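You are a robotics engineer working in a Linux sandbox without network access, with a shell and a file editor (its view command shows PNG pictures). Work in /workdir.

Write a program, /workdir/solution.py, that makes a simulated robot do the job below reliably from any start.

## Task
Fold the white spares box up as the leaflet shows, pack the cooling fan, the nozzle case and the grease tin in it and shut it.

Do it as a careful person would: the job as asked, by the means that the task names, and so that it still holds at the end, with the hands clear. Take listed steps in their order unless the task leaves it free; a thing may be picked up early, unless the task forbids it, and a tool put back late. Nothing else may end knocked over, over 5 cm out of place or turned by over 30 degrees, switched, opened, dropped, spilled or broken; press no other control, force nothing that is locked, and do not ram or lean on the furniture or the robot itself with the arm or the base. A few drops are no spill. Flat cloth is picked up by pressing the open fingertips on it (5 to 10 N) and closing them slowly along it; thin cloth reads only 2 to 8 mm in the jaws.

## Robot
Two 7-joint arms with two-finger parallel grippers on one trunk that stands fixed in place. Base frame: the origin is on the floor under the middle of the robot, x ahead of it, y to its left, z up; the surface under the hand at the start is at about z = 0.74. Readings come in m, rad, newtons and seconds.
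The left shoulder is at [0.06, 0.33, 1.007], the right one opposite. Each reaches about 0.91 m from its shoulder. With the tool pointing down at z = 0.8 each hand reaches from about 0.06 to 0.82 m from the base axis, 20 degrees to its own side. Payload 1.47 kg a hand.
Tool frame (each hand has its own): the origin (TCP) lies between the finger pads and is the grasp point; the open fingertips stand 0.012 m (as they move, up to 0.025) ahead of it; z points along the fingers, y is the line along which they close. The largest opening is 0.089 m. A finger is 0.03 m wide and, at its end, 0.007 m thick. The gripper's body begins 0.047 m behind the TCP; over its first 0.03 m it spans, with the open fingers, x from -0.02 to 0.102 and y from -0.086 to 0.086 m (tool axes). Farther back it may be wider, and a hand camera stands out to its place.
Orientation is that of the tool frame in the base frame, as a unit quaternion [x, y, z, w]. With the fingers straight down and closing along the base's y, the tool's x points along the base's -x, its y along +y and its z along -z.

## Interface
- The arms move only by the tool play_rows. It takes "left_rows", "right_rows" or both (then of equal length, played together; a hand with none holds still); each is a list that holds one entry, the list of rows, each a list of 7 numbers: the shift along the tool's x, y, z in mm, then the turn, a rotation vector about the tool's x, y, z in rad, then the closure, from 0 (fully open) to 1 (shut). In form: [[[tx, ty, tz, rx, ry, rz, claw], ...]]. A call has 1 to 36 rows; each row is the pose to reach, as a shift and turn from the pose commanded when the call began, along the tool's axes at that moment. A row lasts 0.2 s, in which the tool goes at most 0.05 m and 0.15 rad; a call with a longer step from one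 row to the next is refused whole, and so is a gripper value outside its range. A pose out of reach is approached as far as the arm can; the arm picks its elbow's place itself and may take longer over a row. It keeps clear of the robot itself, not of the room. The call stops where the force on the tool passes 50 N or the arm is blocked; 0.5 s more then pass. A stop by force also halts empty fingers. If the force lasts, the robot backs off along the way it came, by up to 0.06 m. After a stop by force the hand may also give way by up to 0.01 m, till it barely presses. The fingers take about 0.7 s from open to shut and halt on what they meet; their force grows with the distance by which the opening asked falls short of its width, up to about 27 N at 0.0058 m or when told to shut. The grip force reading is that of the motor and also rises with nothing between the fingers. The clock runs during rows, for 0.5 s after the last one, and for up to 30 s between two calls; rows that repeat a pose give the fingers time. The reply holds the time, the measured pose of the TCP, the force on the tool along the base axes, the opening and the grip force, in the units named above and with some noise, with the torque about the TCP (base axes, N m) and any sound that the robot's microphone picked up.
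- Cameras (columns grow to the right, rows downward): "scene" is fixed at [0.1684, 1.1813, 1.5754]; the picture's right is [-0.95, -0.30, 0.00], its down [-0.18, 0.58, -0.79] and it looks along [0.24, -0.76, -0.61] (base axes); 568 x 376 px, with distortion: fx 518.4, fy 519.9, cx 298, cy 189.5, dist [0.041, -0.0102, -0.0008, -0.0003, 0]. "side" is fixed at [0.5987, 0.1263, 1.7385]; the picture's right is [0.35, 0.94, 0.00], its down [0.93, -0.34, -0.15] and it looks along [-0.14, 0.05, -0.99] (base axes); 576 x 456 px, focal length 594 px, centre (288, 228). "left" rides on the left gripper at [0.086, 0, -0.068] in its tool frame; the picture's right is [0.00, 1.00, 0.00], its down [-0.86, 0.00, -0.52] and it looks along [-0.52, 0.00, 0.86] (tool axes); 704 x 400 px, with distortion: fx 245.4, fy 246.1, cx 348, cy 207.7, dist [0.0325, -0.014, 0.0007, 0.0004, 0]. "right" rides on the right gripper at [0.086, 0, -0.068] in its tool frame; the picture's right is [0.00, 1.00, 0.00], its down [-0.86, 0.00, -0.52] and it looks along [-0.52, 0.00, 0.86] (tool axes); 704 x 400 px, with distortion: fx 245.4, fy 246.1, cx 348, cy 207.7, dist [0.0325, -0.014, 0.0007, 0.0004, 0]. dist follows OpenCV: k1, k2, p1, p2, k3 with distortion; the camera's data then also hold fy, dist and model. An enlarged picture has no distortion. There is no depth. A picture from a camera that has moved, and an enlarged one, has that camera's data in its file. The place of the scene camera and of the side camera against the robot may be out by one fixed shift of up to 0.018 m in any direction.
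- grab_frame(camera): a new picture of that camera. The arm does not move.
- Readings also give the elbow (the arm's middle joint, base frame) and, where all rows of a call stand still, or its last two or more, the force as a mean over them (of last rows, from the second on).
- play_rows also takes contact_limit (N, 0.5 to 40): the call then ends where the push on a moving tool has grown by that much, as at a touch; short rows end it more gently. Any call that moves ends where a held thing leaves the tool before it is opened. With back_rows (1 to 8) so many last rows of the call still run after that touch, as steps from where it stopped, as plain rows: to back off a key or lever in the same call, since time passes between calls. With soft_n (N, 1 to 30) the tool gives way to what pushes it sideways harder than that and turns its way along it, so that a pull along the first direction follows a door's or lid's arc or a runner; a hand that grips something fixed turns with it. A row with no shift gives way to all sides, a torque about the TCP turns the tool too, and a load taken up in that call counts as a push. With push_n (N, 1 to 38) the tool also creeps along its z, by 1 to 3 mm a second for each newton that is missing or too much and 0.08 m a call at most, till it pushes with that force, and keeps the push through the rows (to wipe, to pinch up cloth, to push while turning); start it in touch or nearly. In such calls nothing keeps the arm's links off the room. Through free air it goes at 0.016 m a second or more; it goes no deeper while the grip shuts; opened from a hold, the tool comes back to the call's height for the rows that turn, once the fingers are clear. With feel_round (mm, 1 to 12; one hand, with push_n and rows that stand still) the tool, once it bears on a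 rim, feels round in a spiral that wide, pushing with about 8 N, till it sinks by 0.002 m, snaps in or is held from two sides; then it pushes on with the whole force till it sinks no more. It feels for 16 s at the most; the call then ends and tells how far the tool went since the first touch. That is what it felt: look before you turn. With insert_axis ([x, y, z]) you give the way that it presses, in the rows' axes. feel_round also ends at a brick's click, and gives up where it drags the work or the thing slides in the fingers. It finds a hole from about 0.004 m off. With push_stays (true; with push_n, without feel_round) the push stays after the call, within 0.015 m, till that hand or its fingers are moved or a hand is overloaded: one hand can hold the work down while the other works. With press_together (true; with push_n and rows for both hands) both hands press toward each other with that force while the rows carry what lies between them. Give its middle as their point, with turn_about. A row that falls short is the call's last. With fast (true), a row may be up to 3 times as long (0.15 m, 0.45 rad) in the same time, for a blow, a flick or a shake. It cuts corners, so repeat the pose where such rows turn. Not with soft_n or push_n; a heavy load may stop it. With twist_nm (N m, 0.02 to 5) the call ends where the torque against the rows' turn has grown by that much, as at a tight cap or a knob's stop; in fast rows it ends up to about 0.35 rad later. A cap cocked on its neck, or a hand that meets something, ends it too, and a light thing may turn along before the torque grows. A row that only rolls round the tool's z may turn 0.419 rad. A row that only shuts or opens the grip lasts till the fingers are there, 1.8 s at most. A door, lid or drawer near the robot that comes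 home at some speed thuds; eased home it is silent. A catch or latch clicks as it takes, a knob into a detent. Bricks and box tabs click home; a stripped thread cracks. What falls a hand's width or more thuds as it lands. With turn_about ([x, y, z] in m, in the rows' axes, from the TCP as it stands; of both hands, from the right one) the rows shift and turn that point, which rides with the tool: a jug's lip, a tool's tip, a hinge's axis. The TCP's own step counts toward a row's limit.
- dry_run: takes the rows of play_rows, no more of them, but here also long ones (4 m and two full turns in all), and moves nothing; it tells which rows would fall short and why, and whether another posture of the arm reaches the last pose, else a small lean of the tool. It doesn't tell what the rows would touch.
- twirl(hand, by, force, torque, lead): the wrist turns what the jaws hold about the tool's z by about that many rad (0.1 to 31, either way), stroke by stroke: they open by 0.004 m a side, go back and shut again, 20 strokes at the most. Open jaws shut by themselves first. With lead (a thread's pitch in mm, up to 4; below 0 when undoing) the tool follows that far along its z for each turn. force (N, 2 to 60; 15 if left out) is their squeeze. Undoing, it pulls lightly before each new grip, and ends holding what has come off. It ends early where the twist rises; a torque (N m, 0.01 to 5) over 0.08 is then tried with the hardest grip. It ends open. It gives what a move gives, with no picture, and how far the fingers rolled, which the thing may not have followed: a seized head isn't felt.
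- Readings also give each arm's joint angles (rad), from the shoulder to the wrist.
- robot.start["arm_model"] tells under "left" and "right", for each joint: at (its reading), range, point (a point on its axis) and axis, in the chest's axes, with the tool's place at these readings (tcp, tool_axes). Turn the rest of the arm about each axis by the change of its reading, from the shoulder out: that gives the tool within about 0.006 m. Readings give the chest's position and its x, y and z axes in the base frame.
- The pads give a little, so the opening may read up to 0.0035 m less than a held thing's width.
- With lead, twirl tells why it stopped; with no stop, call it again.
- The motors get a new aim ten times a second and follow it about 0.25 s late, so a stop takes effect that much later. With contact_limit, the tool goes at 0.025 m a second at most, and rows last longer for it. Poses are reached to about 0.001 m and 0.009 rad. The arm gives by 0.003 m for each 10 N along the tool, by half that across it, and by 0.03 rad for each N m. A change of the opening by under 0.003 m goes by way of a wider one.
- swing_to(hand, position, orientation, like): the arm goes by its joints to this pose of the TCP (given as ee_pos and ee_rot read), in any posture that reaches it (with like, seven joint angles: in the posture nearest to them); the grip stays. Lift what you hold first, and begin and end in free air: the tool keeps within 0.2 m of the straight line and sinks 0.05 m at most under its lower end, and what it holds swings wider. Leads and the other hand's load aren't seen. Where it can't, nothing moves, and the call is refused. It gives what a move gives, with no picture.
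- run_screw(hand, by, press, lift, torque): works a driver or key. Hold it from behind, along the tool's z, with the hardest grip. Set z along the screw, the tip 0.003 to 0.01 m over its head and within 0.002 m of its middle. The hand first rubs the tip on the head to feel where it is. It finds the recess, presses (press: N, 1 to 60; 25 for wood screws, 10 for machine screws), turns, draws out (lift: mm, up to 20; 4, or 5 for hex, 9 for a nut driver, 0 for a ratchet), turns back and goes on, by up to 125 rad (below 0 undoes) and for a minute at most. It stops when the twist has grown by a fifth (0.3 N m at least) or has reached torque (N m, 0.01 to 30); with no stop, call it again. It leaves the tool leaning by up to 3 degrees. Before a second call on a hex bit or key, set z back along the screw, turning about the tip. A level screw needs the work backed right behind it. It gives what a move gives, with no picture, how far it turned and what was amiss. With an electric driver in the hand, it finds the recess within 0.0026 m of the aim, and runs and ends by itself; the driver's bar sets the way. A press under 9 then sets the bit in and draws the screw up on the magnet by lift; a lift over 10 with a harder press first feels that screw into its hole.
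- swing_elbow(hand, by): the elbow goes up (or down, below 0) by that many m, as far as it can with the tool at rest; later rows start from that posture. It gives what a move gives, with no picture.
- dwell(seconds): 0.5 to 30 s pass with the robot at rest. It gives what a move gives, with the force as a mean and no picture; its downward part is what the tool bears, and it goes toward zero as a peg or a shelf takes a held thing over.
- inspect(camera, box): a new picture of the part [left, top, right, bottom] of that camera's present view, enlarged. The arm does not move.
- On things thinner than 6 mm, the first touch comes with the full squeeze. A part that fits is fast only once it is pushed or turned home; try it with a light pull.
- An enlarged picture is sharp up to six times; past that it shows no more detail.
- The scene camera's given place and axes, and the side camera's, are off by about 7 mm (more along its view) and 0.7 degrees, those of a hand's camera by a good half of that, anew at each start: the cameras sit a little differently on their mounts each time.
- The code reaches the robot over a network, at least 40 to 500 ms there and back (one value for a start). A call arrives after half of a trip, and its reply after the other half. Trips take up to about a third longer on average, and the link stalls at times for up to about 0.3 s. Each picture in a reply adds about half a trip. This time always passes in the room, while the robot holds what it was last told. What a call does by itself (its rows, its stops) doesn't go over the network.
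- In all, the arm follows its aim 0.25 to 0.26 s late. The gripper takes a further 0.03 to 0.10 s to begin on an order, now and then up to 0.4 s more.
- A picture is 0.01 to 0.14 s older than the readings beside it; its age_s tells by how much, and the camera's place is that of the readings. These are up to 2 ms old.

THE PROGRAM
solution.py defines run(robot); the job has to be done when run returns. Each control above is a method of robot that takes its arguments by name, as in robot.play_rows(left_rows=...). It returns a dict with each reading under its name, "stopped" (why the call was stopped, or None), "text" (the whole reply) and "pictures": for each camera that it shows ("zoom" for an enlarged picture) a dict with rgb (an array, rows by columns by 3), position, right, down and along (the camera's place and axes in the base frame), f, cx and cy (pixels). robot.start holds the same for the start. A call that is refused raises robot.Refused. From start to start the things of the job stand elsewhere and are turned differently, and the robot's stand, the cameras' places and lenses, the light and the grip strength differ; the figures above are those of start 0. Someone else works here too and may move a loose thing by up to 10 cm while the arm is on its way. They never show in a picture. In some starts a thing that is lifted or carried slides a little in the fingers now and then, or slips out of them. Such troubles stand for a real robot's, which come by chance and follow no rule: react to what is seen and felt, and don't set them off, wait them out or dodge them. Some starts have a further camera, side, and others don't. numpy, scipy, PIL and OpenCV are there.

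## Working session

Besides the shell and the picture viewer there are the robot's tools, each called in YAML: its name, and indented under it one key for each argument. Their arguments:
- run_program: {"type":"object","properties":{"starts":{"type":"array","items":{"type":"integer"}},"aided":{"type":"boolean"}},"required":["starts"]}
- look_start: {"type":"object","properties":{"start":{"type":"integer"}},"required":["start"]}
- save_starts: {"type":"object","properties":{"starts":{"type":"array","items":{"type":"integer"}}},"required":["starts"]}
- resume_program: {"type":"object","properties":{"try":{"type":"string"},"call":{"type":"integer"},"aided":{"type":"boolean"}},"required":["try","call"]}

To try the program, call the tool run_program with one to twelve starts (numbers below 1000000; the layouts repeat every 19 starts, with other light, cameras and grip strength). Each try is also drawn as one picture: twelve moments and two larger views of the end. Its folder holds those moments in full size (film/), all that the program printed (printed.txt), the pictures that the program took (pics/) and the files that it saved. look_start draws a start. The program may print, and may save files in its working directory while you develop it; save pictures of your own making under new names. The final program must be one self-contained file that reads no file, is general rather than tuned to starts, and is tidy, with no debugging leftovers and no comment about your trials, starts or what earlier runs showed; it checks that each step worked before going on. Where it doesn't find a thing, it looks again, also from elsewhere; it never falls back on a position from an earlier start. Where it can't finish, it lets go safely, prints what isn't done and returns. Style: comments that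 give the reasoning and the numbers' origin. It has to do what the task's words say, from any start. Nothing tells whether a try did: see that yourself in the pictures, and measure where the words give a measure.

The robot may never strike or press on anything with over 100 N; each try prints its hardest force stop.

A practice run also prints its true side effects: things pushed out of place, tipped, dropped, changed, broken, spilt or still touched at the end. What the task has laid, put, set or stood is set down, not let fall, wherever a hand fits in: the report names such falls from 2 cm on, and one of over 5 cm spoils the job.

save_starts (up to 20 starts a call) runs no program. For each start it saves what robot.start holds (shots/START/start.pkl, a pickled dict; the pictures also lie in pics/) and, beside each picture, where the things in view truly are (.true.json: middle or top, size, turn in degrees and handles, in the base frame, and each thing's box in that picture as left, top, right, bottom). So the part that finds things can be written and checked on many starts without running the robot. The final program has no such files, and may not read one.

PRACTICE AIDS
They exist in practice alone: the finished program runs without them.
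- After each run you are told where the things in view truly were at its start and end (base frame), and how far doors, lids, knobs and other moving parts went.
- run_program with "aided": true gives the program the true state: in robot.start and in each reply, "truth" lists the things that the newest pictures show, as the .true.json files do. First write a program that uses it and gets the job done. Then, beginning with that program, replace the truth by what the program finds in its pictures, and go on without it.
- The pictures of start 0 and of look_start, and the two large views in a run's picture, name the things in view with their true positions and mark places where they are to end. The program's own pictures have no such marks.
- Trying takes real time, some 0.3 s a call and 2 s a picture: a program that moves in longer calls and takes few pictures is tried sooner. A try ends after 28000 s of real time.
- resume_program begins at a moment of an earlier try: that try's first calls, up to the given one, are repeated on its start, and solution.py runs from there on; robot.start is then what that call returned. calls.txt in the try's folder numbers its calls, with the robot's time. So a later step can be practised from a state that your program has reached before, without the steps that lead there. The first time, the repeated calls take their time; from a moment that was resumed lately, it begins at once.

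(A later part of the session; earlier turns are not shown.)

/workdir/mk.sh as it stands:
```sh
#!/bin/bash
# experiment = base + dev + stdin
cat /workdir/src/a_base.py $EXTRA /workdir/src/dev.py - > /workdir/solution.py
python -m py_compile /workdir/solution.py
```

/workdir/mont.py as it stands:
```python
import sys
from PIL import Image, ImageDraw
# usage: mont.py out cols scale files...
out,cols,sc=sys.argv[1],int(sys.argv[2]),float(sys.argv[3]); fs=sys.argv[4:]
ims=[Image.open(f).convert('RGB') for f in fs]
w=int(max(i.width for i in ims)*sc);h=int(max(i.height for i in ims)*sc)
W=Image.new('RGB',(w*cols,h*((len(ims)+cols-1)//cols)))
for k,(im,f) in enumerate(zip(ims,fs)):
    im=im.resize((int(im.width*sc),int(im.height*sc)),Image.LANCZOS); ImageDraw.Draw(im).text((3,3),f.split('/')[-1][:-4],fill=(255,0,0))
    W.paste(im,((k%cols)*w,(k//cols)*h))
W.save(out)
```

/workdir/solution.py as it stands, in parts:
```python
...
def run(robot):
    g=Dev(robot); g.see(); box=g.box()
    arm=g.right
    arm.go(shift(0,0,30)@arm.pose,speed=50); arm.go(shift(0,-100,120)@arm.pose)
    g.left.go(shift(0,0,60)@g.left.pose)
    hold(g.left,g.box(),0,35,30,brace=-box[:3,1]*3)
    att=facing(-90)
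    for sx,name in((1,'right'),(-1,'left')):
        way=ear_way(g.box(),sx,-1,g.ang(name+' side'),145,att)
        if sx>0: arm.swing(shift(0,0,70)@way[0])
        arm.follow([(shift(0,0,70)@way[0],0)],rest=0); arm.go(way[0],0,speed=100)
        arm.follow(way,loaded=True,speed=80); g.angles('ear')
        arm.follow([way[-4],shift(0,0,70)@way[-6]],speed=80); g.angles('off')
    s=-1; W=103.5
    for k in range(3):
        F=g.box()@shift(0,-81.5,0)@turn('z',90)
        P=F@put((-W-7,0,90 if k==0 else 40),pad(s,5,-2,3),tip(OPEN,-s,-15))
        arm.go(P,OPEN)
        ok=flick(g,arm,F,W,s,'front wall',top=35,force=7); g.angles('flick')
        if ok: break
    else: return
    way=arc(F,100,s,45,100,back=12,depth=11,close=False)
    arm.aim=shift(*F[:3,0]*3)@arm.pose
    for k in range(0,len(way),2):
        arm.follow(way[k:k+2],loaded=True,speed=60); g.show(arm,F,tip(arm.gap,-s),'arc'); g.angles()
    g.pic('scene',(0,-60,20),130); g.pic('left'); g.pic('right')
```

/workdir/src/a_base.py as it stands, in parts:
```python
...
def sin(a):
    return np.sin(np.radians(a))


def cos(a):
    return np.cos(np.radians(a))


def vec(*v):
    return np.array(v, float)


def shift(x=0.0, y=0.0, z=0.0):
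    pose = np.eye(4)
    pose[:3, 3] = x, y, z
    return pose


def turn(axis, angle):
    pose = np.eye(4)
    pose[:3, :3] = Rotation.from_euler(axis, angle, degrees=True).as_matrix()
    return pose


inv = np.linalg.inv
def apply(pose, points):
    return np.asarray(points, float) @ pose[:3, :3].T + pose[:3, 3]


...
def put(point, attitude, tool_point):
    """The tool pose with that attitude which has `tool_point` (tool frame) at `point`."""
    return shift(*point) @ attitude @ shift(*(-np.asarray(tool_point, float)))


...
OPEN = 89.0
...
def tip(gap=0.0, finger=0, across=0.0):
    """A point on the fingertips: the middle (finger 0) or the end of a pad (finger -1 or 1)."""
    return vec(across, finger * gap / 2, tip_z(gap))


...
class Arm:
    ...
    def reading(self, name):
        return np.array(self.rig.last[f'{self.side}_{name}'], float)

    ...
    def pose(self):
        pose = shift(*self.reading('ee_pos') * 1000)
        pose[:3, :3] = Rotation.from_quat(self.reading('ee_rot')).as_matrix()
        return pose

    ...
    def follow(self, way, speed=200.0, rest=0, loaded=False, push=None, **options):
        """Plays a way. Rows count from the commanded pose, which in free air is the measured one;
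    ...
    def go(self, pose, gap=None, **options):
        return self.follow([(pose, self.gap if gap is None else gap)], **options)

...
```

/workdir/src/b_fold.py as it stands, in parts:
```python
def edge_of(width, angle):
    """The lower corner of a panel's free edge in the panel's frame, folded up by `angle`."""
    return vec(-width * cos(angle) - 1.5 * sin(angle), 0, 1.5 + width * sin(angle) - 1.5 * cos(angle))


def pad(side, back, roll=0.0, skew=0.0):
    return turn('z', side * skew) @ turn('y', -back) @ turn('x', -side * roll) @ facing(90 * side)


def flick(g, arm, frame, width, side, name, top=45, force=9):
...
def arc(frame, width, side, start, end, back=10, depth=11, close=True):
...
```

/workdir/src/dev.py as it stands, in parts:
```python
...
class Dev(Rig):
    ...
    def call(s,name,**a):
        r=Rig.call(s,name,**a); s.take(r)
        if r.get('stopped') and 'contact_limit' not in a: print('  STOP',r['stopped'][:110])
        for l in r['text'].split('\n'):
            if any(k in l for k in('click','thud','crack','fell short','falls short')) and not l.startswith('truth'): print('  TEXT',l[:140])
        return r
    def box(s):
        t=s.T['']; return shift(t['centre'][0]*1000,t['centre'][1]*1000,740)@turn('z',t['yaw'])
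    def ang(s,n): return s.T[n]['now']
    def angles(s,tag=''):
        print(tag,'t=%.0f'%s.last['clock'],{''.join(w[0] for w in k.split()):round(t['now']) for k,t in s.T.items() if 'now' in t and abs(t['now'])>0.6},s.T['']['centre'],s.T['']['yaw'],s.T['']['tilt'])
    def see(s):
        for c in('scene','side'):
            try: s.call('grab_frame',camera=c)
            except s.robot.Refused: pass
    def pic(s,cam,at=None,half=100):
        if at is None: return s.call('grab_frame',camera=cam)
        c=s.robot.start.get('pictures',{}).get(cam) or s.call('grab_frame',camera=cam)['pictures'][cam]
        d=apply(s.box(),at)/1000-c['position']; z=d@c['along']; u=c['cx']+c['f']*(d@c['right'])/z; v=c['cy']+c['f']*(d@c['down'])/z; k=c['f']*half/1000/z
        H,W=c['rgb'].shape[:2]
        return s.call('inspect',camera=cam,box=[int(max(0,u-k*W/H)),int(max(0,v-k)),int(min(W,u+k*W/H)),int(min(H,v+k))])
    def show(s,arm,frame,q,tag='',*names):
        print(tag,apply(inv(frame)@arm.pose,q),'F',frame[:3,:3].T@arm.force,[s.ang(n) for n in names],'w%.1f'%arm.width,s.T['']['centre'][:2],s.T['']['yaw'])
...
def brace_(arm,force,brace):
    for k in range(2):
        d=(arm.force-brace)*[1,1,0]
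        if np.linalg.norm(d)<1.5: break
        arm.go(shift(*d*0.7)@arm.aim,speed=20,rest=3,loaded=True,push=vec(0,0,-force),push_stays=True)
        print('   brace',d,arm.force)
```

```bash
cd /workdir; grep -n " 16[3-6]\.\| 15[0-9]\." runs/027_start11/calls.txt
EXTRA=src/b_fold.py ./mk.sh <<'E'
def run(robot):
    g=Dev(robot); g.see(); box=g.box()
    arm=g.right
    s=-1; W=106.5
    for k in range(3):
        F=g.box()@shift(-66,-81.5,0)@turn('z',90)
        P=F@put((-W-6,0,90 if k==0 else 40),pad(s,5,-2,3),tip(OPEN,-s,-15))
        arm.go(P,OPEN)
        ok=flick(g,arm,F,W,s,'front wall',top=35,force=7); g.angles('flick')
        if ok: break
    else: return
    F=F@shift(0,-15,0)
    way=arc(F,100,s,45,100,back=12,depth=11,close=False)
    arm.aim=shift(*F[:3,0]*3)@arm.pose
    for k in range(0,len(way),2):
        arm.follow(way[k:k+2],loaded=True,speed=60); g.show(arm,F,tip(arm.gap,-s),'arc'); g.angles()
    g.pic('scene',(0,-60,20),130); g.pic('left'); g.pic('right')
E
```

```text
68:68 152.2 s play_rows
69:69 154.4 s play_rows
70:70 156.9 s play_rows
71:71 158.5 s play_rows
73:73 164.6 s play_rows
```

resume_program:
  try: "027_start11"
  call: 73
  aided: true

```text
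start 11: the program ran to its end; ended at 204 s after 23 calls; force stops 0; side effects: spares box is still touched; picture: runs/028_start11/film.png
truly, at the start (base frame, m): white spares box middle [0.421, 0.008, 0.741], turned 1.0 degrees; cooling fan middle [0.449, -0.218, 0.75], turned 128.0 degrees; white spares box inside top [0.421, 0.01, 0.743], turned 1.0 degrees; nozzle case middle [0.314, -0.221, 0.75], turned -115.0 degrees; grease tin middle [0.62, -0.158, 0.75], turned -40.0 degrees; white spares box back wall middle [0.42, 0.114, 0.741], turned to -0.0 degrees (shut 90.0, open 0.0); white spares box right side middle [0.538, 0.009, 0.741], turned to 0.0 degrees (shut 90.0, open 0.0); white spares box right back ear middle [0.536, 0.115, 0.741], turned to 0.0 degrees (shut 90.0, open 0.0); white spares box lid middle [0.419, 0.215, 0.741], turned to 0.0 degrees (shut 90.0, open 0.0); white spares box front wall middle [0.423, -0.098, 0.741], turned to -0.0 degrees (shut 90.0, open 0.0); white spares box left side middle [0.305, 0.007, 0.741], turned to 0.0 degrees (shut 90.0, open 0.0); white spares box left back ear middle [0.304, 0.113, 0.741], turned to 0.0 degrees (shut 90.0, open 0.0); leaflet middle [0.703, 0.144, 0.873], turned -89.0 degrees; white spares box right lid wing middle [0.525, 0.219, 0.741], turned to 0.0 degrees (shut 90.0, open 0.0); white spares box right front ear middle [0.539, -0.098, 0.741], turned to -0.0 degrees (shut 90.0, open 0.0); white spares box wall top middle [0.423, -0.126, 0.741], turned to -0.0 degrees (shut 90.0, open 0.0)
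truly, at the end (base frame, m): white spares box middle [0.421, 0.006, 0.741], turned -1.0 degrees; cooling fan middle [0.449, -0.218, 0.75], turned 128.0 degrees; white spares box inside top [0.421, 0.008, 0.743], turned -1.0 degrees; nozzle case middle [0.314, -0.221, 0.75], turned -115.0 degrees; grease tin middle [0.62, -0.158, 0.75], turned -40.0 degrees; white spares box back wall middle [0.422, 0.112, 0.741], turned to 0.2 degrees (shut 90.0, open 0.0); white spares box left front ear middle [0.349, -0.08, 0.772], turned to 72.9 degrees (shut 90.0, open 0.0); white spares box left back ear middle [0.35, 0.093, 0.772], turned to 74.2 degrees (shut 90.0, open 0.0); white spares box right back ear middle [0.497, 0.091, 0.773], turned to 73.3 degrees (shut 90.0, open 0.0); white spares box front wall middle [0.419, -0.1, 0.742], turned to -0.0 degrees (shut 90.0, open 0.0); white spares box left side middle [0.323, 0.007, 0.765], turned to 76.1 degrees (shut 90.0, open 0.0); white spares box wall top middle [0.419, -0.128, 0.742], turned to 0.7 degrees (shut 90.0, open 0.0); white spares box right side middle [0.52, 0.005, 0.765], turned to 70.3 degrees (shut 90.0, open 0.0); white spares box inner wall middle [0.418, -0.155, 0.742], turned to -0.0 degrees (shut 90.0, open 0.0); white spares box right front ear middle [0.493, -0.083, 0.774], turned to 71.1 degrees (shut 90.0, open 0.0); white spares box lid middle [0.423, 0.213, 0.742], turned to -0.2 degrees (shut 90.0, open 0.0)
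truly, parts that move: white spares box back wall turns from 90 (shut) to 0 (open) degrees: -0 at the start, -0 to 0.2 on the way, 0.2 at the end; white spares box right side turns from 90 (shut) to 0 (open) degrees: 0 at the start, 0 to 72 on the way, 70.3 at the end; white spares box right back ear turns from 90 (shut) to 0 (open) degrees: 0 at the start, 0 to 73.4 on the way, 73.3 at the end; white spares box lid turns from 90 (shut) to 0 (open) degrees: 0 at the start, -0.2 to 0 on the way, -0.2 at the end; white spares box front wall turns from 90 (shut) to 0 (open) degrees: -0 at the start, -0.1 to 0.1 on the way, -0 at the end; white spares box left side turns from 90 (shut) to 0 (open) degrees: 0 at the start, 0 to 92.2 on the way, 76.1 at the end; white spares box left back ear turns from 90 (shut) to 0 (open) degrees: 0 at the start, 0 to 74.4 on the way, 74.2 at the end; white spares box right lid wing turns from 90 (shut) to 0 (open) degrees: 0 at the start, 0 to 0 on the way, 0 at the end
   edge [-102.8   18.8] [-105.4   20.1] [-5.1  7.1] -0.0 z -0.0
   lift [-99.  26.] [-101.3   27.3] [-1.7  6.8] -0.0 z -0.0
   roll [-92.   26.6] [-90.2  19.6] [-0.7  3.6] -0.0 z -0.0
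   up [-74.3  78.5] [-72.3  71.4] [ 0.9 -0.4] -0.0 z -0.0
flick t=180 {'lbe': 74, 'rbe': 73, 'lfe': 73, 'ls': 76, 'rs': 70, 'rfe': 71} [0.421, 0.006, 0.741] 0.0 0
   edge [-104.1   18.1] [-106.3   19.4] [-4.4  6.9] -0.0 z -0.0
   lift [-100.1   25.8] [-102.1   27.1] [-2.   5.8] -0.0 z -0.0
   roll [-93.9  26. ] [-92.   19.1] [0.  2.7] -0.0 z -0.0
   up [-75.2  78.9] [-73.2  71.9] [ 0.6 -0.5] -0.0 z -0.0
flick t=192 {'lbe': 74, 'rbe': 73, 'lfe': 73, 'ls': 76, 'rs': 70, 'rfe': 71} [0.421, 0.006, 0.741] -1.0 0
   edge [-101.9   19.8] [-104.    21.3] [-4.7  7.4] -0.0 z -0.0
   lift [-98.5  27. ] [-100.4   28.4] [-2.1  5. ] -0.0 z -0.0
   roll [-92.2  27.3] [-90.2  20. ] [-0.3  2.9] -0.0 z -0.0
   up [-73.9  79.4] [-71.6  72.1] [0.2 0.1] -0.0 z -0.0
flick t=204 {'lbe': 74, 'rbe': 73, 'lfe': 73, 'ls': 76, 'rs': 70, 'wt': 1, 'rfe': 71} [0.421, 0.006, 0.741] -1.0 0
```

```bash
cd /workdir; EXTRA=src/b_fold.py ./mk.sh <<'E'
def run(robot):
    g=Dev(robot); g.see(); box=g.box()
    L=g.left; L.go(L.pose,rest=5,push=vec(0,0,-6),push_stays=True); print(L.force,L.pose[:3,3])
    L.go(shift(0,35,0)@L.aim,loaded=True,speed=20,rest=2,push=vec(0,0,-6),push_stays=True); print(L.force,L.pose[:3,3]); g.angles()
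    L.go(L.aim,loaded=True,rest=5,push=vec(0,0,-30),push_stays=True); brace_(L,30,-box[:3,1]*3); g.angles()
    arm=g.right
    s=-1; W=103.5
    for k in range(3):
        F=g.box()@shift(-15,-81.5,0)@turn('z',90)
        P=F@put((-W-6,0,90 if k==0 else 40),pad(s,5,-2,3),tip(OPEN,-s,-15))
        arm.go(P,OPEN)
        ok=flick(g,arm,F,W,s,'front wall',top=35,force=7); g.angles('flick')
        if ok: break
    else: return
    F=F@shift(0,-15,0)
    way=arc(F,100,s,45,100,back=12,depth=11,close=False)
    arm.aim=shift(*F[:3,0]*3)@arm.pose
    for k in range(0,len(way),2):
        arm.follow(way[k:k+2],loaded=True,speed=60); g.show(arm,F,tip(arm.gap,-s),'arc'); g.angles()
    g.pic('scene',(0,-60,20),130); g.pic('left'); g.pic('right')
E
```

```text
(no output)
```

resume_program:
  try: "027_start11"
  call: 73
  aided: true

```text
start 11: the program ran to its end; ended at 198 s after 22 calls; force stops 0; side effects: spares box is still touched; spares box inner is still touched; picture: runs/029_start11/film.png
truly, at the start (base frame, m): white spares box middle [0.421, 0.008, 0.741], turned 1.0 degrees; cooling fan middle [0.449, -0.218, 0.75], turned 128.0 degrees; white spares box inside top [0.421, 0.01, 0.743], turned 1.0 degrees; nozzle case middle [0.314, -0.221, 0.75], turned -115.0 degrees; grease tin middle [0.62, -0.158, 0.75], turned -40.0 degrees; white spares box back wall middle [0.42, 0.114, 0.741], turned to -0.0 degrees (shut 90.0, open 0.0); white spares box right side middle [0.538, 0.009, 0.741], turned to 0.0 degrees (shut 90.0, open 0.0); white spares box right back ear middle [0.536, 0.115, 0.741], turned to 0.0 degrees (shut 90.0, open 0.0); white spares box lid middle [0.419, 0.215, 0.741], turned to 0.0 degrees (shut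 90.0, open 0.0); white spares box front wall middle [0.423, -0.098, 0.741], turned to -0.0 degrees (shut 90.0, open 0.0); white spares box left side middle [0.305, 0.007, 0.741], turned to 0.0 degrees (shut 90.0, open 0.0); white spares box left back ear middle [0.304, 0.113, 0.741], turned to 0.0 degrees (shut 90.0, open 0.0); leaflet middle [0.703, 0.144, 0.873], turned -89.0 degrees; white spares box right lid wing middle [0.525, 0.219, 0.741], turned to 0.0 degrees (shut 90.0, open 0.0); white spares box right front ear middle [0.539, -0.098, 0.741], turned to -0.0 degrees (shut 90.0, open 0.0); white spares box wall top middle [0.423, -0.126, 0.741], turned to -0.0 degrees (shut 90.0, open 0.0)
truly, at the end (base frame, m): white spares box middle [0.417, 0.035, 0.741], turned 0.0 degrees; cooling fan middle [0.449, -0.218, 0.75], turned 128.0 degrees; white spares box inside top [0.417, 0.037, 0.743], turned 0.0 degrees; nozzle case middle [0.314, -0.221, 0.75], turned -115.0 degrees; grease tin middle [0.62, -0.158, 0.75], turned -40.0 degrees; white spares box inner wall middle [0.418, -0.037, 0.82], turned to 6.4 degrees (shut 90.0, open 0.0); white spares box back wall middle [0.417, 0.141, 0.741], turned to 0.2 degrees (shut 90.0, open 0.0); white spares box wall top middle [0.418, -0.044, 0.794], turned to 7.4 degrees (shut 90.0, open 0.0); white spares box left back ear middle [0.343, 0.121, 0.773], turned to 74.0 degrees (shut 90.0, open 0.0); white spares box right back ear middle [0.493, 0.122, 0.774], turned to 73.1 degrees (shut 90.0, open 0.0); white spares box front wall middle [0.418, -0.045, 0.766], turned to 92.4 degrees (shut 90.0, open 0.0); white spares box left side middle [0.318, 0.035, 0.765], turned to 72.3 degrees (shut 90.0, open 0.0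); white spares box left front ear middle [0.346, -0.04, 0.774], turned to 96.8 degrees (shut 90.0, open 0.0); white spares box right front ear middle [0.491, -0.04, 0.775], turned to 95.8 degrees (shut 90.0, open 0.0); white spares box right side middle [0.518, 0.035, 0.765], turned to 69.4 degrees (shut 90.0, open 0.0); white spares box lid middle [0.417, 0.242, 0.742], turned to -0.2 degrees (shut 90.0, open 0.0)
truly, parts that move: white spares box back wall turns from 90 (shut) to 0 (open) degrees: -0 at the start, -0 to 0.2 on the way, 0.2 at the end; white spares box right side turns from 90 (shut) to 0 (open) degrees: 0 at the start, 0 to 70.3 on the way, 69.4 at the end; white spares box right back ear turns from 90 (shut) to 0 (open) degrees: 0 at the start, 0 to 73.4 on the way, 73.1 at the end; white spares box lid turns from 90 (shut) to 0 (open) degrees: 0 at the start, -0.2 to 0 on the way, -0.2 at the end; white spares box front wall turns from 90 (shut) to 0 (open) degrees: -0 at the start, -0 to 92.4 on the way, 92.4 at the end; white spares box left side turns from 90 (shut) to 0 (open) degrees: 0 at the start, 0 to 72.9 on the way, 72.3 at the end; white spares box left back ear turns from 90 (shut) to 0 (open) degrees: 0 at the start, 0 to 74.3 on the way, 74 at the end; white spares box right lid wing turns from 90 (shut) to 0 (open) degrees: 0 at the start, 0 to 0 on the way, 0 at the end
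[ 1.9 -1.6  6. ] [416.8  57.  765.6]
[ 0.6 -2.9  6. ] [414.6  91.8 765.6]
 t=171 {'lbe': 74, 'rbe': 73, 'lfe': 72, 'ls': 73, 'rs': 70, 'rfe': 71} [0.417, 0.034, 0.741] 0.0 0
   brace [-8.8  4.1  0. ] [ 1.  -4.5 30.6]
   brace [ 1.  -1.5  0. ] [ 0.8 -2.7 28.5]
 t=176 {'lbe': 74, 'rbe': 73, 'lfe': 72, 'ls': 73, 'rs': 70, 'rfe': 71} [0.418, 0.034, 0.741] 0.0 0
   edge [-102.2    0.4] [-103.9    1.4] [-7.1  7.4] -0.0 z -0.0
   lift [-101.8    4.7] [-103.5    5.8] [-7.8 -0.2] 1.5 z 2.7
   roll [-101.9    6.6] [-100.7    2. ] [-7.6 -0.2] 2.2 z 4.0
   up [-82.5  58.9] [-81.2  54.3] [-4.5  0.5] 24.1 z 42.3
flick t=190 {'lbe': 74, 'rbe': 73, 'lfe': 72, 'ls': 73, 'rs': 70, 'fw': 24, 'wt': 12, 'rfe': 71, 'iw': 11} [0.417, 0.035, 0.741] 0.0 0
arc [-60.4   0.4  69.5] F [-2.5 -0.1  1.2] [] w88.8 [0.417, 0.035] 0.0
 t=192 {'lbe': 74, 'rbe': 73, 'lfe': 72, 'ls': 73, 'rs': 70, 'fw': 42, 'wt': 10, 'rfe': 71, 'iw': 10} [0.417, 0.035, 0.741] 0.0 0
arc [-35.6   0.5  84.3] F [-2.4  0.1 -0.2] [] w88.8 [0.417, 0.035] 0.0
 t=193 {'lbe': 74, 'rbe': 73, 'lfe': 78, 'ls': 72, 'rs': 70, 'fw': 60, 'wt': 9, 'rfe': 76, 'iw': 8} [0.417, 0.035, 0.741] 0.0 0
arc [-9.8 -0.5 90.6] F [-1.8  0.2  1.4] [] w88.8 [0.417, 0.035] 0.0
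 t=195 {'lbe': 74, 'rbe': 73, 'lfe': 85, 'ls': 72, 'rs': 69, 'fw': 77, 'wt': 8, 'rfe': 84, 'iw': 7} [0.417, 0.035, 0.741] 0.0 0
arc [13.  -0.3 90.2] F [-2.5  0.5 -0.1] [] w88.8 [0.417, 0.035] 0.0
 t=196 {'lbe': 74, 'rbe': 73, 'lfe': 97, 'ls': 72, 'rs': 69, 'fw': 92, 'wt': 7, 'rfe': 96, 'iw': 6} [0.417, 0.035, 0.741] 0.0 0
```

```bash
cd /workdir; tail -4 runs/029_start11/calls.txt; python mont.py v/a.png 2 1 $(ls runs/029_start11/pics/*.png | tail -3)
```

```text
92 196.5 s grab_frame
93 196.9 s inspect
94 197.3 s grab_frame
95 197.7 s grab_frame
```

View /workdir/v/a.png

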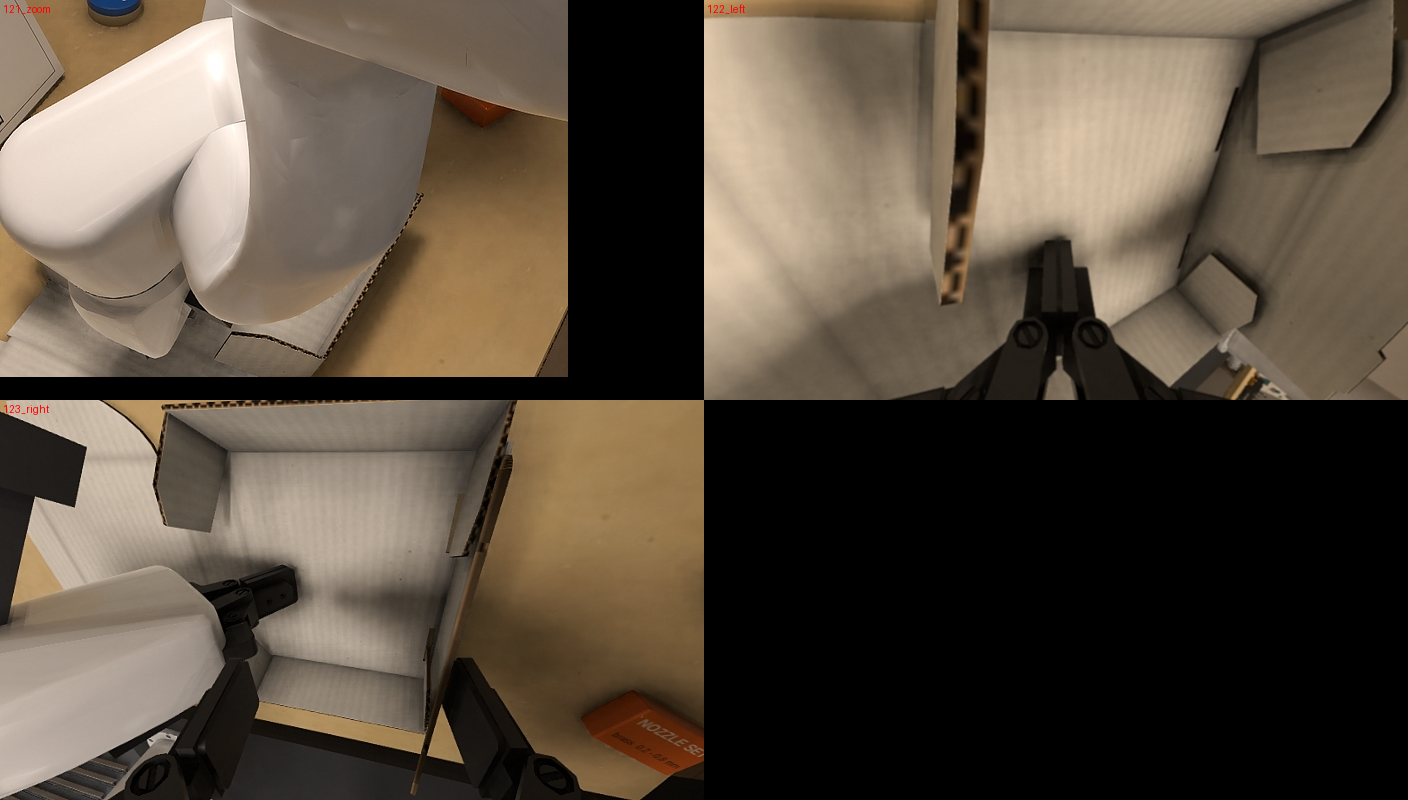

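```bash
cd /workdir; EXTRA=src/b_fold.py ./mk.sh <<'E'
def run(robot):
    g=Dev(robot); g.see(); box=g.box()
    arm=g.right; s=-1
    F=g.box()@shift(0,-81.5,0)@turn('z',90)
    def rep(tag):
        print(tag,'F',F[:3,:3].T@arm.force,'w%.1f'%arm.width,'grip',arm.reading('grip_force'),[round(g.ang(n)) for n in('front wall','wall top','inner wall','left front ear','right front ear','left side','right side')],g.T['']['centre'][:2])
    arm.aim=shift(*F[:3,0]*2)@arm.pose
    for phi,gap in((30,70),(45,55),(60,45),(75,45)):
        p=vec(2+40*sin(phi)-1.5*cos(phi),0,53+40*cos(phi)+1.5*sin(phi))
        arm.follow([(F@put(p,pad(s,12),tip(gap,-s)),gap)],loaded=True,speed=50,rest=1); rep('A %d'%phi)
    arm.follow([F@put((0,0,115),pad(s,12),tip(45,-s))],speed=80,rest=2); rep('off')
    B=lambda x,z,gap,back=10:(F@put((x,0,z),pad(s,back),tip(gap,s)),gap)
    arm.follow([B(-70,115,60),B(-65,72,60)],speed=100); rep('behind')
    arm.follow([B(-14,80,60)],speed=60,loaded=True); rep('B0')
    for phi in (30,60,90,105,120,135,150,165,180):
        c=vec(np.interp(phi,[0,90],[1.5,6.5]),0,np.interp(phi,[0,90],[54,51]))
        d=np.interp(phi,[0,90,180],[36,36,28])
        p=c+d*vec(sin(phi),0,cos(phi))+1.5*vec(-cos(phi),0,sin(phi))
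        if phi<90: p[0]-=6
        gap=min(60,p[0]+np.interp(phi,[90,125],[14,1.5]))if phi>=90 else 60
        arm.follow([B(p[0],p[2],gap,np.interp(phi,[120,180],[10,0]))],speed=40,loaded=True,rest=1); rep('B %d %s %.0f'%(phi,p,gap))
    arm.go(arm.aim,0,loaded=True,rest=4); rep('shut')
    g.pic('right')
    arm.go(shift(z=-3)@arm.aim,0,loaded=True,speed=10,rest=2); rep('down')
    arm.go(arm.aim,40,loaded=True,rest=4); rep('open')
    arm.go(shift(z=70)@arm.aim,40,loaded=True,rest=4); rep('up')
    g.pic('right')
E
```

```text
(no output)
```

resume_program:
  try: "029_start11"
  call: 91
  aided: true

```text
start 11: the program ran to its end; ended at 231 s after 24 calls; force stops 0; side effects: spares box is still touched; spares box inner is still touched; picture: runs/030_start11/film.png
truly, at the start (base frame, m): white spares box middle [0.421, 0.008, 0.741], turned 1.0 degrees; cooling fan middle [0.449, -0.218, 0.75], turned 128.0 degrees; white spares box inside top [0.421, 0.01, 0.743], turned 1.0 degrees; nozzle case middle [0.314, -0.221, 0.75], turned -115.0 degrees; grease tin middle [0.62, -0.158, 0.75], turned -40.0 degrees; white spares box back wall middle [0.42, 0.114, 0.741], turned to -0.0 degrees (shut 90.0, open 0.0); white spares box right side middle [0.538, 0.009, 0.741], turned to 0.0 degrees (shut 90.0, open 0.0); white spares box right back ear middle [0.536, 0.115, 0.741], turned to 0.0 degrees (shut 90.0, open 0.0); white spares box lid middle [0.419, 0.215, 0.741], turned to 0.0 degrees (shut 90.0, open 0.0); white spares box front wall middle [0.423, -0.098, 0.741], turned to -0.0 degrees (shut 90.0, open 0.0); white spares box left side middle [0.305, 0.007, 0.741], turned to 0.0 degrees (shut 90.0, open 0.0);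 white spares box left back ear middle [0.304, 0.113, 0.741], turned to 0.0 degrees (shut 90.0, open 0.0); leaflet middle [0.703, 0.144, 0.873], turned -89.0 degrees; white spares box right lid wing middle [0.525, 0.219, 0.741], turned to 0.0 degrees (shut 90.0, open 0.0); white spares box right front ear middle [0.539, -0.098, 0.741], turned to -0.0 degrees (shut 90.0, open 0.0); white spares box wall top middle [0.423, -0.126, 0.741], turned to -0.0 degrees (shut 90.0, open 0.0)
truly, at the end (base frame, m): white spares box middle [0.418, 0.035, 0.741], turned 0.0 degrees; cooling fan middle [0.449, -0.218, 0.75], turned 128.0 degrees; white spares box inside top [0.418, 0.037, 0.743], turned 0.0 degrees; nozzle case middle [0.314, -0.221, 0.75], turned -115.0 degrees; grease tin middle [0.62, -0.158, 0.75], turned -40.0 degrees; white spares box inner wall middle [0.418, -0.059, 0.817], turned to 1.7 degrees (shut 90.0, open 0.0); white spares box back wall middle [0.417, 0.142, 0.741], turned to 0.3 degrees (shut 90.0, open 0.0); white spares box left back ear middle [0.346, 0.121, 0.771], turned to 74.0 degrees (shut 90.0, open 0.0); white spares box wall top middle [0.418, -0.064, 0.79], turned to 31.8 degrees (shut 90.0, open 0.0); white spares box right back ear middle [0.489, 0.122, 0.771], turned to 73.1 degrees (shut 90.0, open 0.0); white spares box front wall middle [0.418, -0.056, 0.764], turned to 67.3 degrees (shut 90.0, open 0.0); white spares box left side middle [0.321, 0.035, 0.766], turned to 77.6 degrees (shut 90.0, open 0.0); white spares box right front ear middle [0.487, -0.046, 0.772], turned to 82.8 degrees (shut 90.0, open 0.0); white spares box left front ear middle [0.349, -0.046, 0.772], turned to 83.3 degrees (shut 90.0, open 0.0); white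 spares box right side middle [0.515, 0.036, 0.765], turned to 76.4 degrees (shut 90.0, open 0.0); white spares box lid middle [0.417, 0.243, 0.742], turned to -0.3 degrees (shut 90.0, open 0.0)
truly, parts that move: white spares box back wall turns from 90 (shut) to 0 (open) degrees: -0 at the start, -0 to 0.3 on the way, 0.3 at the end; white spares box right side turns from 90 (shut) to 0 (open) degrees: 0 at the start, 0 to 77.5 on the way, 76.4 at the end; white spares box right back ear turns from 90 (shut) to 0 (open) degrees: 0 at the start, 0 to 73.4 on the way, 73.1 at the end; white spares box lid turns from 90 (shut) to 0 (open) degrees: 0 at the start, -0.3 to 0 on the way, -0.3 at the end; white spares box front wall turns from 90 (shut) to 0 (open) degrees: -0 at the start, -0 to 99.1 on the way, 67.3 at the end; white spares box left side turns from 90 (shut) to 0 (open) degrees: 0 at the start, 0 to 77.7 on the way, 77.6 at the end; white spares box left back ear turns from 90 (shut) to 0 (open) degrees: 0 at the start, 0 to 74.3 on the way, 74 at the end; white spares box right lid wing turns from 90 (shut) to 0 (open) degrees: 0 at the start, 0 to 0 on the way, 0 at the end
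A 30 F [-1.5 -0.4  1.7] w70.4 grip 1.1 [95, 10, 8, 107, 105, 72, 69] [0.417, 0.035]
A 45 F [-2.1 -0.8  4.7] w56.3 grip 0.9 [97, 17, 13, 115, 110, 71, 69] [0.417, 0.035]
A 60 F [-1.6  0.2  4.2] w45.4 grip 0.8 [98, 30, 13, 117, 113, 70, 68] [0.417, 0.035]
A 75 F [-1.7  0.1  5.5] w45.4 grip 1.1 [99, 42, 13, 122, 122, 70, 70] [0.417, 0.035]
off F [-0.5  1.2 -0.6] w44.5 grip 0.0 [54, 18, 1, 74, 73, 69, 69] [0.417, 0.035]
behind F [ 0.8 -0.4 -0.3] w60.0 grip 0.1 [54, 18, 1, 73, 73, 69, 69] [0.417, 0.035]
B0 F [-1.1  0.5  0.1] w59.6 grip 0.0 [80, 20, 2, 86, 86, 69, 69] [0.417, 0.035]
B 30 [13.9  0.  84.9] 60 F [-1.7 -0.5 -0.5] w59.6 grip 0.0 [93, 24, 4, 100, 100, 70, 69] [0.417, 0.035]
B 60 [29.3  0.  71.3] 60 F [-1.4 -0.2  4.7] w60.5 grip 0.9 [96, 37, 9, 112, 112, 71, 71] [0.417, 0.035]
B 90 [42.5  0.  52.5] 56 F [ 1.  -0.6  6.8] w58.6 grip 2.6 [97, 47, 13, 119, 119, 73, 73] [0.417, 0.035]
B 105 [40.4  0.  43.5] 49 F [ 0.7 -1.4  5.2] w52.3 grip 2.4 [96, 50, 11, 117, 117, 74, 74] [0.417, 0.035]
B 120 [36.1  0.  35.6] 39 F [-2.9  0.4  7.3] w43.5 grip 2.8 [95, 44, 7, 113, 113, 74, 74] [0.417, 0.035]
B 135 [30.2  0.  29.4] 32 F [-5.8  2.3 12.8] w37.3 grip 7.3 [95, 48, 9, 114, 114, 74, 74] [0.417, 0.035]
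B 150 [23.1  0.  25.2] 25 F [-4.2  3.4 16.8] w31.4 grip 12.2 [96, 52, 11, 118, 118, 75, 75] [0.417, 0.035]
  STOP stopped in row 2 (right hand): the held thing left the tool; the commanded pose is now the measured one
B 165 [15.5  0.  23.1] 17 F [-1.4  0.5  2.4] w31.4 grip 18.3 [95, 53, 10, 117, 117, 75, 75] [0.417, 0.035]
  STOP stopped in row 3 (right hand): the held thing left the tool; the commanded pose is now the measured one
B 180 [ 8.  0. 23.] 10 F [-1.5  1.2  3.9] w31.4 grip 18.3 [94, 57, 9, 115, 115, 78, 77] [0.418, 0.035]
shut F [-1.5  0.9  3.6] w31.4 grip 18.5 [94, 57, 9, 115, 115, 78, 77] [0.418, 0.035]
down F [-5.3  3.5  9.2] w31.4 grip 18.5 [94, 57, 10, 115, 116, 78, 78] [0.418, 0.035]
open F [-4.2 -0.2  3.5] w42.5 grip 0.1 [95, 54, 6, 114, 114, 78, 77] [0.418, 0.035]
up F [0.2 0.3 0.2] w40.0 grip 0.1 [67, 32, 2, 83, 83, 78, 76] [0.418, 0.035]
```

```bash
cd /workdir; ls runs/030_start11/film runs/030_start11/pics | tail -24; python mont.py v/a.png 2 1 $(ls runs/030_start11/pics/*.png | tail -2) $(ls runs/030_start11/film/*.png | tail -3 | head -2)
```

```text
runs/030_start11/film:
00_163s.png
01_173s.png
02_173s.png
03_182s.png
04_193s.png
05_193s.png
06_196s.png
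07_196s.png
08_207s.png
09_219s.png
10_219s.png
11_231s.png

runs/030_start11/pics:
121_scene.json
121_scene.png
122_side.json
122_side.png
142_right.json
142_right.png
146_right.json
146_right.png
```

View /workdir/v/a.png

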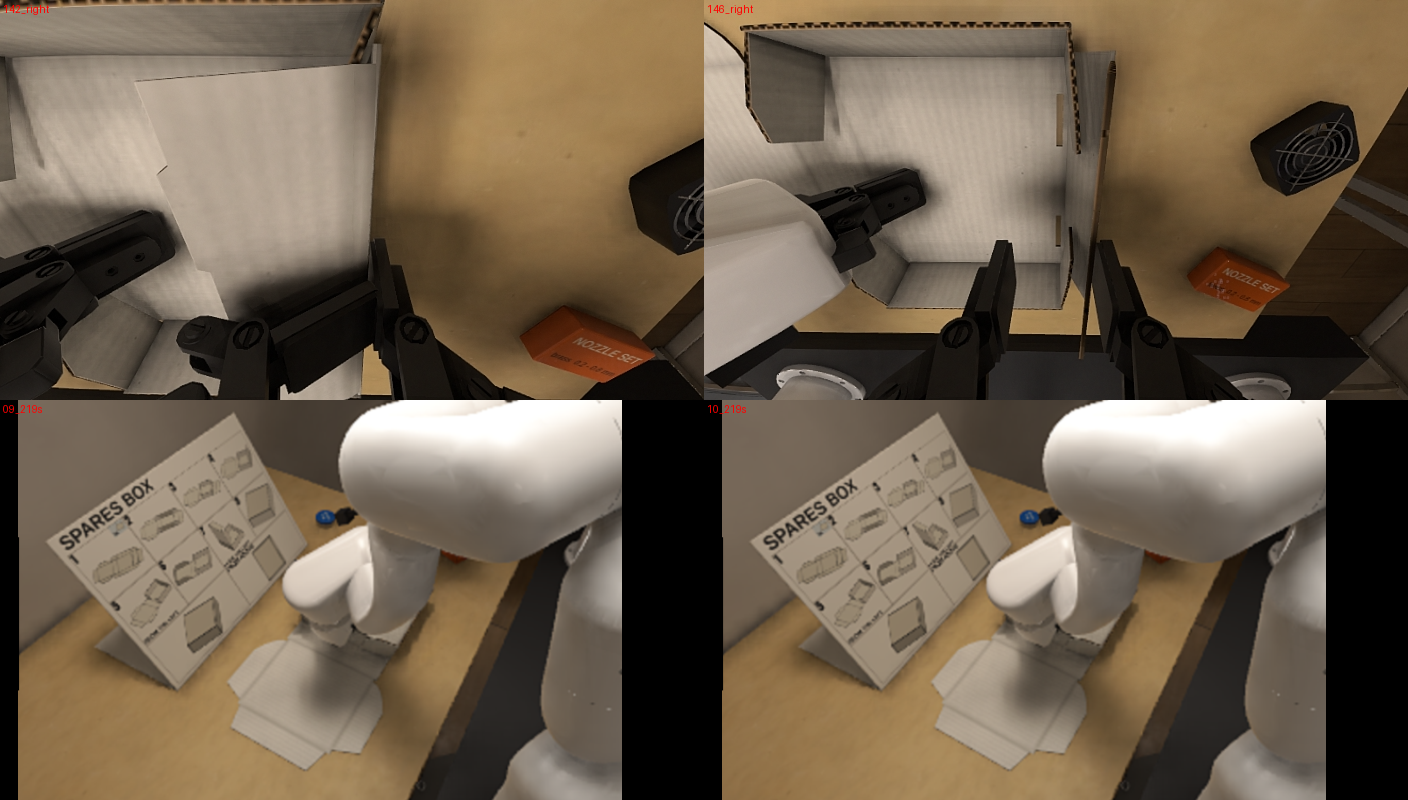

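```bash
cd /workdir; cat >> src/b_fold.py <<'E'


SHUT_TIP = np.array([(a, b * h, 25 - c) for a in (-15, 15) for b in (-1, 1) for h, c in ((6, 0), (12.5, 10), (12.5, 22))])


def touching(point, normal, att):
    """The pose in which the shut fingers touch a card's face, whose middle plane passes `point`."""
    reach = np.max(-(apply(att, SHUT_TIP) - apply(att, tip())) @ normal)
    return put(point + (1.5 + reach) * normal, att, tip())
E
EXTRA=src/b_fold.py ./mk.sh <<'E'
def run(robot):
    g=Dev(robot); g.see(); box=g.box()
    arm=g.right; s=-1
    F=g.box()@shift(0,-81.5,0)@turn('z',90)
    def rep(tag):
        a=[round(g.ang(n)) for n in('front wall','wall top','inner wall','left front ear','right front ear','left side','right side')]
        print(tag,apply(inv(F)@arm.pose,tip())[[0,2]],'F',(F[:3,:3].T@arm.force)[[0,2]],'w%.1f'%arm.width,'g',arm.reading('grip_force'),a,'phi',sum(a[:3])-90)
    arm.follow([F@put((-20,0,115),pad(s,12),tip(OPEN,-s))],speed=80,rest=2); rep('off')
    S=lambda x,z,back=12:(F@put((x,0,z),pad(s,back),tip()),0)
    arm.follow([S(-85,120),S(-80,70)],speed=100); rep('behind')
    arm.follow([S(-45,80),S(-14,86)],speed=60,loaded=True); rep('S0')
    for phi in (30,60,80,100,115,130,145,160):
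        c=vec(np.interp(phi,[0,90],[6,9]),0,np.interp(phi,[0,90],[54,52]))
        p=c+37*vec(sin(phi),0,cos(phi))
        arm.follow([F@touching(p,vec(-cos(phi),0,sin(phi)),pad(s,np.interp(phi,[90,140],[12,0])))],speed=40,loaded=True,rest=1); rep('S %d'%phi)
    arm.follow([S(45,50,0),S(20,110,0)],speed=60,rest=2); rep('off')
    def L(phi,slack=0):
        c=vec(6.5,0,51); d=np.interp(phi,[60,180],[36,28])
        b=c+d*vec(sin(phi),0,cos(phi))+1.5*vec(-cos(phi),0,sin(phi))
        back=np.interp(phi,[60,90,180],[48,40,0])
        gap=(b[0]+1.5+slack)/cos(back)
        return (F@put(b,pad(s,back),tip(gap,s)),gap)
    P,gap=L(60,22)
    arm.follow([(shift(*F[:3,0]*-30)@shift(z=50)@P,gap),(shift(*F[:3,0]*-30)@shift(z=15)@P,gap)],speed=100); rep('ready')
    P,gap=L(60)
    arm.follow([(shift(z=15)@P,gap)],speed=40,loaded=True); rep('wall')
    for phi in (60,80,100,120,140,155,170,180):
        arm.follow([L(phi)],speed=30,loaded=True,rest=1); rep('L %d'%phi)
    arm.go(arm.aim,0,loaded=True,rest=4); rep('shut')
    g.pic('right')
    arm.go(arm.aim,40,loaded=True,rest=4); rep('open')
    arm.go(shift(z=70)@arm.aim,40,loaded=True,rest=4); rep('up')
    g.pic('right')
E
```

```text
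(no output)
```

resume_program:
  try: "029_start11"
  call: 91
  aided: true

```text
start 11: the program ran to its end; ended at 241 s after 29 calls; force stops 3, the hardest at 60 N; side effects: spares box is still touched; picture: runs/031_start11/film.png
truly, at the start (base frame, m): white spares box middle [0.421, 0.008, 0.741], turned 1.0 degrees; cooling fan middle [0.449, -0.218, 0.75], turned 128.0 degrees; white spares box inside top [0.421, 0.01, 0.743], turned 1.0 degrees; nozzle case middle [0.314, -0.221, 0.75], turned -115.0 degrees; grease tin middle [0.62, -0.158, 0.75], turned -40.0 degrees; white spares box back wall middle [0.42, 0.114, 0.741], turned to -0.0 degrees (shut 90.0, open 0.0); white spares box right side middle [0.538, 0.009, 0.741], turned to 0.0 degrees (shut 90.0, open 0.0); white spares box right back ear middle [0.536, 0.115, 0.741], turned to 0.0 degrees (shut 90.0, open 0.0); white spares box lid middle [0.419, 0.215, 0.741], turned to 0.0 degrees (shut 90.0, open 0.0); white spares box front wall middle [0.423, -0.098, 0.741], turned to -0.0 degrees (shut 90.0, open 0.0); white spares box left side middle [0.305, 0.007, 0.741], turned to 0.0 degrees (shut 90.0, open 0.0); white spares box left back ear middle [0.304, 0.113, 0.741], turned to 0.0 degrees (shut 90.0, open 0.0); leaflet middle [0.703, 0.144, 0.873], turned -89.0 degrees; white spares box right lid wing middle [0.525, 0.219, 0.741], turned to 0.0 degrees (shut 90.0, open 0.0); white spares box right front ear middle [0.539, -0.098, 0.741], turned to -0.0 degrees (shut 90.0, open 0.0); white spares box wall top middle [0.423, -0.126, 0.741], turned to -0.0 degrees (shut 90.0, open 0.0)
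truly, at the end (base frame, m): white spares box middle [0.42, 0.04, 0.741], turned 1.0 degrees; cooling fan middle [0.449, -0.218, 0.75], turned 128.0 degrees; white spares box inside top [0.42, 0.042, 0.743], turned 1.0 degrees; nozzle case middle [0.314, -0.221, 0.75], turned -115.0 degrees; grease tin middle [0.62, -0.158, 0.75], turned -40.0 degrees; white spares box back wall middle [0.418, 0.147, 0.741], turned to 0.0 degrees (shut 90.0, open 0.0); white spares box left back ear middle [0.346, 0.125, 0.772], turned to 74.0 degrees (shut 90.0, open 0.0); white spares box right back ear middle [0.492, 0.128, 0.772], turned to 73.0 degrees (shut 90.0, open 0.0); white spares box inner wall middle [0.422, -0.111, 0.777], turned to 8.8 degrees (shut 90.0, open 0.0); white spares box left front ear middle [0.35, -0.046, 0.773], turned to 76.1 degrees (shut 90.0, open 0.0); white spares box wall top middle [0.422, -0.091, 0.758], turned to 17.2 degrees (shut 90.0, open 0.0); white spares box left side middle [0.321, 0.039, 0.765], turned to 73.8 degrees (shut 90.0, open 0.0); white spares box front wall middle [0.421, -0.065, 0.749], turned to 17.5 degrees (shut 90.0, open 0.0); white spares box right front ear middle [0.492, -0.043, 0.773], turned to 77.5 degrees (shut 90.0, open 0.0); white spares box right side middle [0.518, 0.042, 0.765], turned to 73.6 degrees (shut 90.0, open 0.0); white spares box lid middle [0.417, 0.248, 0.741], turned to -0.0 degrees (shut 90.0, open 0.0)
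truly, parts that move: white spares box back wall turns from 90 (shut) to 0 (open) degrees: -0 at the start, -0 to 0.3 on the way, 0 at the end; white spares box right side turns from 90 (shut) to 0 (open) degrees: 0 at the start, 0 to 73.9 on the way, 73.6 at the end; white spares box right back ear turns from 90 (shut) to 0 (open) degrees: 0 at the start, 0 to 73.1 on the way, 73 at the end; white spares box lid turns from 90 (shut) to 0 (open) degrees: 0 at the start, -0.2 to 0 on the way, -0 at the end; white spares box front wall turns from 90 (shut) to 0 (open) degrees: -0 at the start, -0 to 101 on the way, 17.5 at the end; white spares box left side turns from 90 (shut) to 0 (open) degrees: 0 at the start, 0 to 73.8 on the way, 73.8 at the end; white spares box left back ear turns from 90 (shut) to 0 (open) degrees: 0 at the start, 0 to 74 on the way, 74 at the end; white spares box right lid wing turns from 90 (shut) to 0 (open) degrees: 0 at the start, 0 to 0 on the way, 0 at the end
off [ 27.3 111.7] F [0.5 0.2] w88.2 g 0.0 [46, 1, 1, 73, 71, 72, 70] phi -42
behind [-81.1  69.9] F [-0.6 -0.3] w0.3 g 22.6 [46, 1, 1, 73, 71, 72, 70] phi -42
S0 [-13.1  91.1] F [-1.8 11.9] w0.3 g 22.0 [73, 15, 14, 83, 82, 72, 69] phi 12
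S 30 [19.2 88. ] F [-2.7  0.4] w0.3 g 22.5 [96, 12, 10, 111, 107, 72, 69] phi 28
S 60 [37.7 75.2] F [-3.   1.5] w0.3 g 22.5 [99, 33, 13, 121, 117, 70, 68] phi 55
S 80 [45.2 64.4] F [-0.5  7.7] w0.3 g 22.0 [100, 46, 15, 130, 130, 70, 70] phi 71
S 100 [47.  60.6] F [-8.3 24.7] w0.3 g 22.3 [101, 45, 21, 134, 135, 72, 72] phi 77
S 115 [47.2 58.8] F [-8.6 36.9] w0.3 g 22.3 [101, 45, 25, 136, 137, 73, 73] phi 81
  STOP stopped in row 3 (right hand): the force on the tool passed its limit at 53 N (the readings are from after the
S 130 [47.7 60.6] F [-3.1  6.8] w0.3 g 22.8 [100, 46, 24, 134, 136, 73, 73] phi 80
  STOP stopped in row 5 (right hand): the force on the tool passed its limit at 60 N (the readings are from after the
S 145 [49.1 61.1] F [-1.9  5.3] w0.3 g 22.9 [99, 44, 27, 132, 133, 73, 73] phi 80
  STOP stopped in row 6 (right hand): the force on the tool passed its limit at 57 N (the readings are from after the
S 160 [50.2 60.7] F [-3.6  7.5] w0.3 g 21.9 [99, 43, 28, 132, 131, 74, 74] phi 80
off [ 20.7 106.7] F [ 0.2 -0.3] w0.3 g 22.8 [57, 23, 13, 78, 78, 74, 74] phi 3
ready [-14.2  43.2] F [-0.9  1.1] w88.9 g 0.0 [0, 16, 9, 76, 78, 74, 74] phi -65
wall [20.6 60.7] F [-0.3  0.1] w56.8 g 0.1 [18, 17, 9, 76, 78, 74, 74] phi -46
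L 60 [20.9 46.5] F [ 1.1 -0.7] w56.8 g 0.0 [10, 17, 9, 76, 78, 74, 74] phi -54
L 80 [22.8 36.4] F [0.6 0.1] w56.8 g 0.1 [10, 17, 9, 76, 78, 74, 74] phi -54
L 100 [20.9 30.3] F [0.2 0.6] w50.8 g 0.0 [14, 17, 9, 76, 78, 74, 74] phi -50
L 120 [17.9 25.8] F [-0.8 -0.3] w40.8 g 0.1 [18, 17, 9, 76, 78, 74, 74] phi -46
L 140 [12.7 23.5] F [-0.5 -0.2] w30.5 g 0.0 [18, 17, 9, 76, 78, 74, 74] phi -46
L 155 [ 8.9 22.8] F [ 0.  -0.4] w22.5 g 0.2 [18, 17, 9, 76, 78, 74, 74] phi -46
L 170 [ 5.1 22.8] F [ 0.2 -0.4] w14.6 g 0.1 [18, 17, 9, 76, 78, 74, 74] phi -46
L 180 [ 2.9 24.1] F [0.2 0.1] w8.6 g 0.1 [18, 17, 9, 76, 78, 74, 74] phi -46
shut [ 2.9 24. ] F [0.5 0.2] w0.3 g 22.6 [18, 17, 9, 76, 78, 74, 74] phi -46
open [ 2.9 24. ] F [0.3 0.2] w39.8 g 0.1 [18, 17, 9, 76, 78, 74, 74] phi -46
up [ 1.6 92.5] F [ 0.3 -0.3] w39.8 g 0.1 [18, 17, 9, 76, 78, 74, 74] phi -46
```

```bash
cd /workdir; grep -n " 6[0-9]\.[0-9] s\| 4[2-9]\.[0-9] s" runs/026_start11/calls.txt; EXTRA=src/b_fold.py ./mk.sh <<'E'
def run(robot):
    g=Dev(robot); g.see(); box=g.box()
    arm=g.left; s=1; W=49.5; name='left side'
    F=g.box()@shift(-91.5,30,0)
    def rep(tag): print(tag,g.ang(name),g.ang('left front ear'),g.ang('left back ear'),(F[:3,:3].T@arm.force)[[0,2]],end=' | ')
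    def way(a,b): return [(F@put(edge_of(W,t)-9*vec(-cos(max(t,78)),0,sin(max(t,78))),pad(s,np.interp(t,[110,150],[12,-3])),tip(30,-s)),30) for t in np.linspace(a,b,9)]
    arm.follow(way(120,65),speed=60,rest=2); rep('rest'); print()
    for top,wait,n in ((133,0,1),(133,0,4),(133,30,1),(133,120,1),(140,30,1),(146,30,1),(152,30,1),(152,60,1),(158,30,1)):
        print(top,wait,n,end=': ')
        for k in range(n):
            arm.follow(way(70,top),speed=60,rest=2)
            if k==n-1: rep('max')
            for w in range(wait//30): g.call('dwell',seconds=30)
            if wait: rep('held')
            arm.follow(way(top,62),speed=60,rest=3,loaded=True)
        rep('rest'); g.call('dwell',seconds=10); rep('later'); print()
E
```

```text
22:22 43.5 s play_rows
23:23 45.2 s play_rows
24:24 46.8 s play_rows
25:25 48.0 s play_rows
26:26 63.8 s dwell
27:27 65.9 s play_rows
28:28 67.7 s play_rows
29:29 69.2 s play_rows
```

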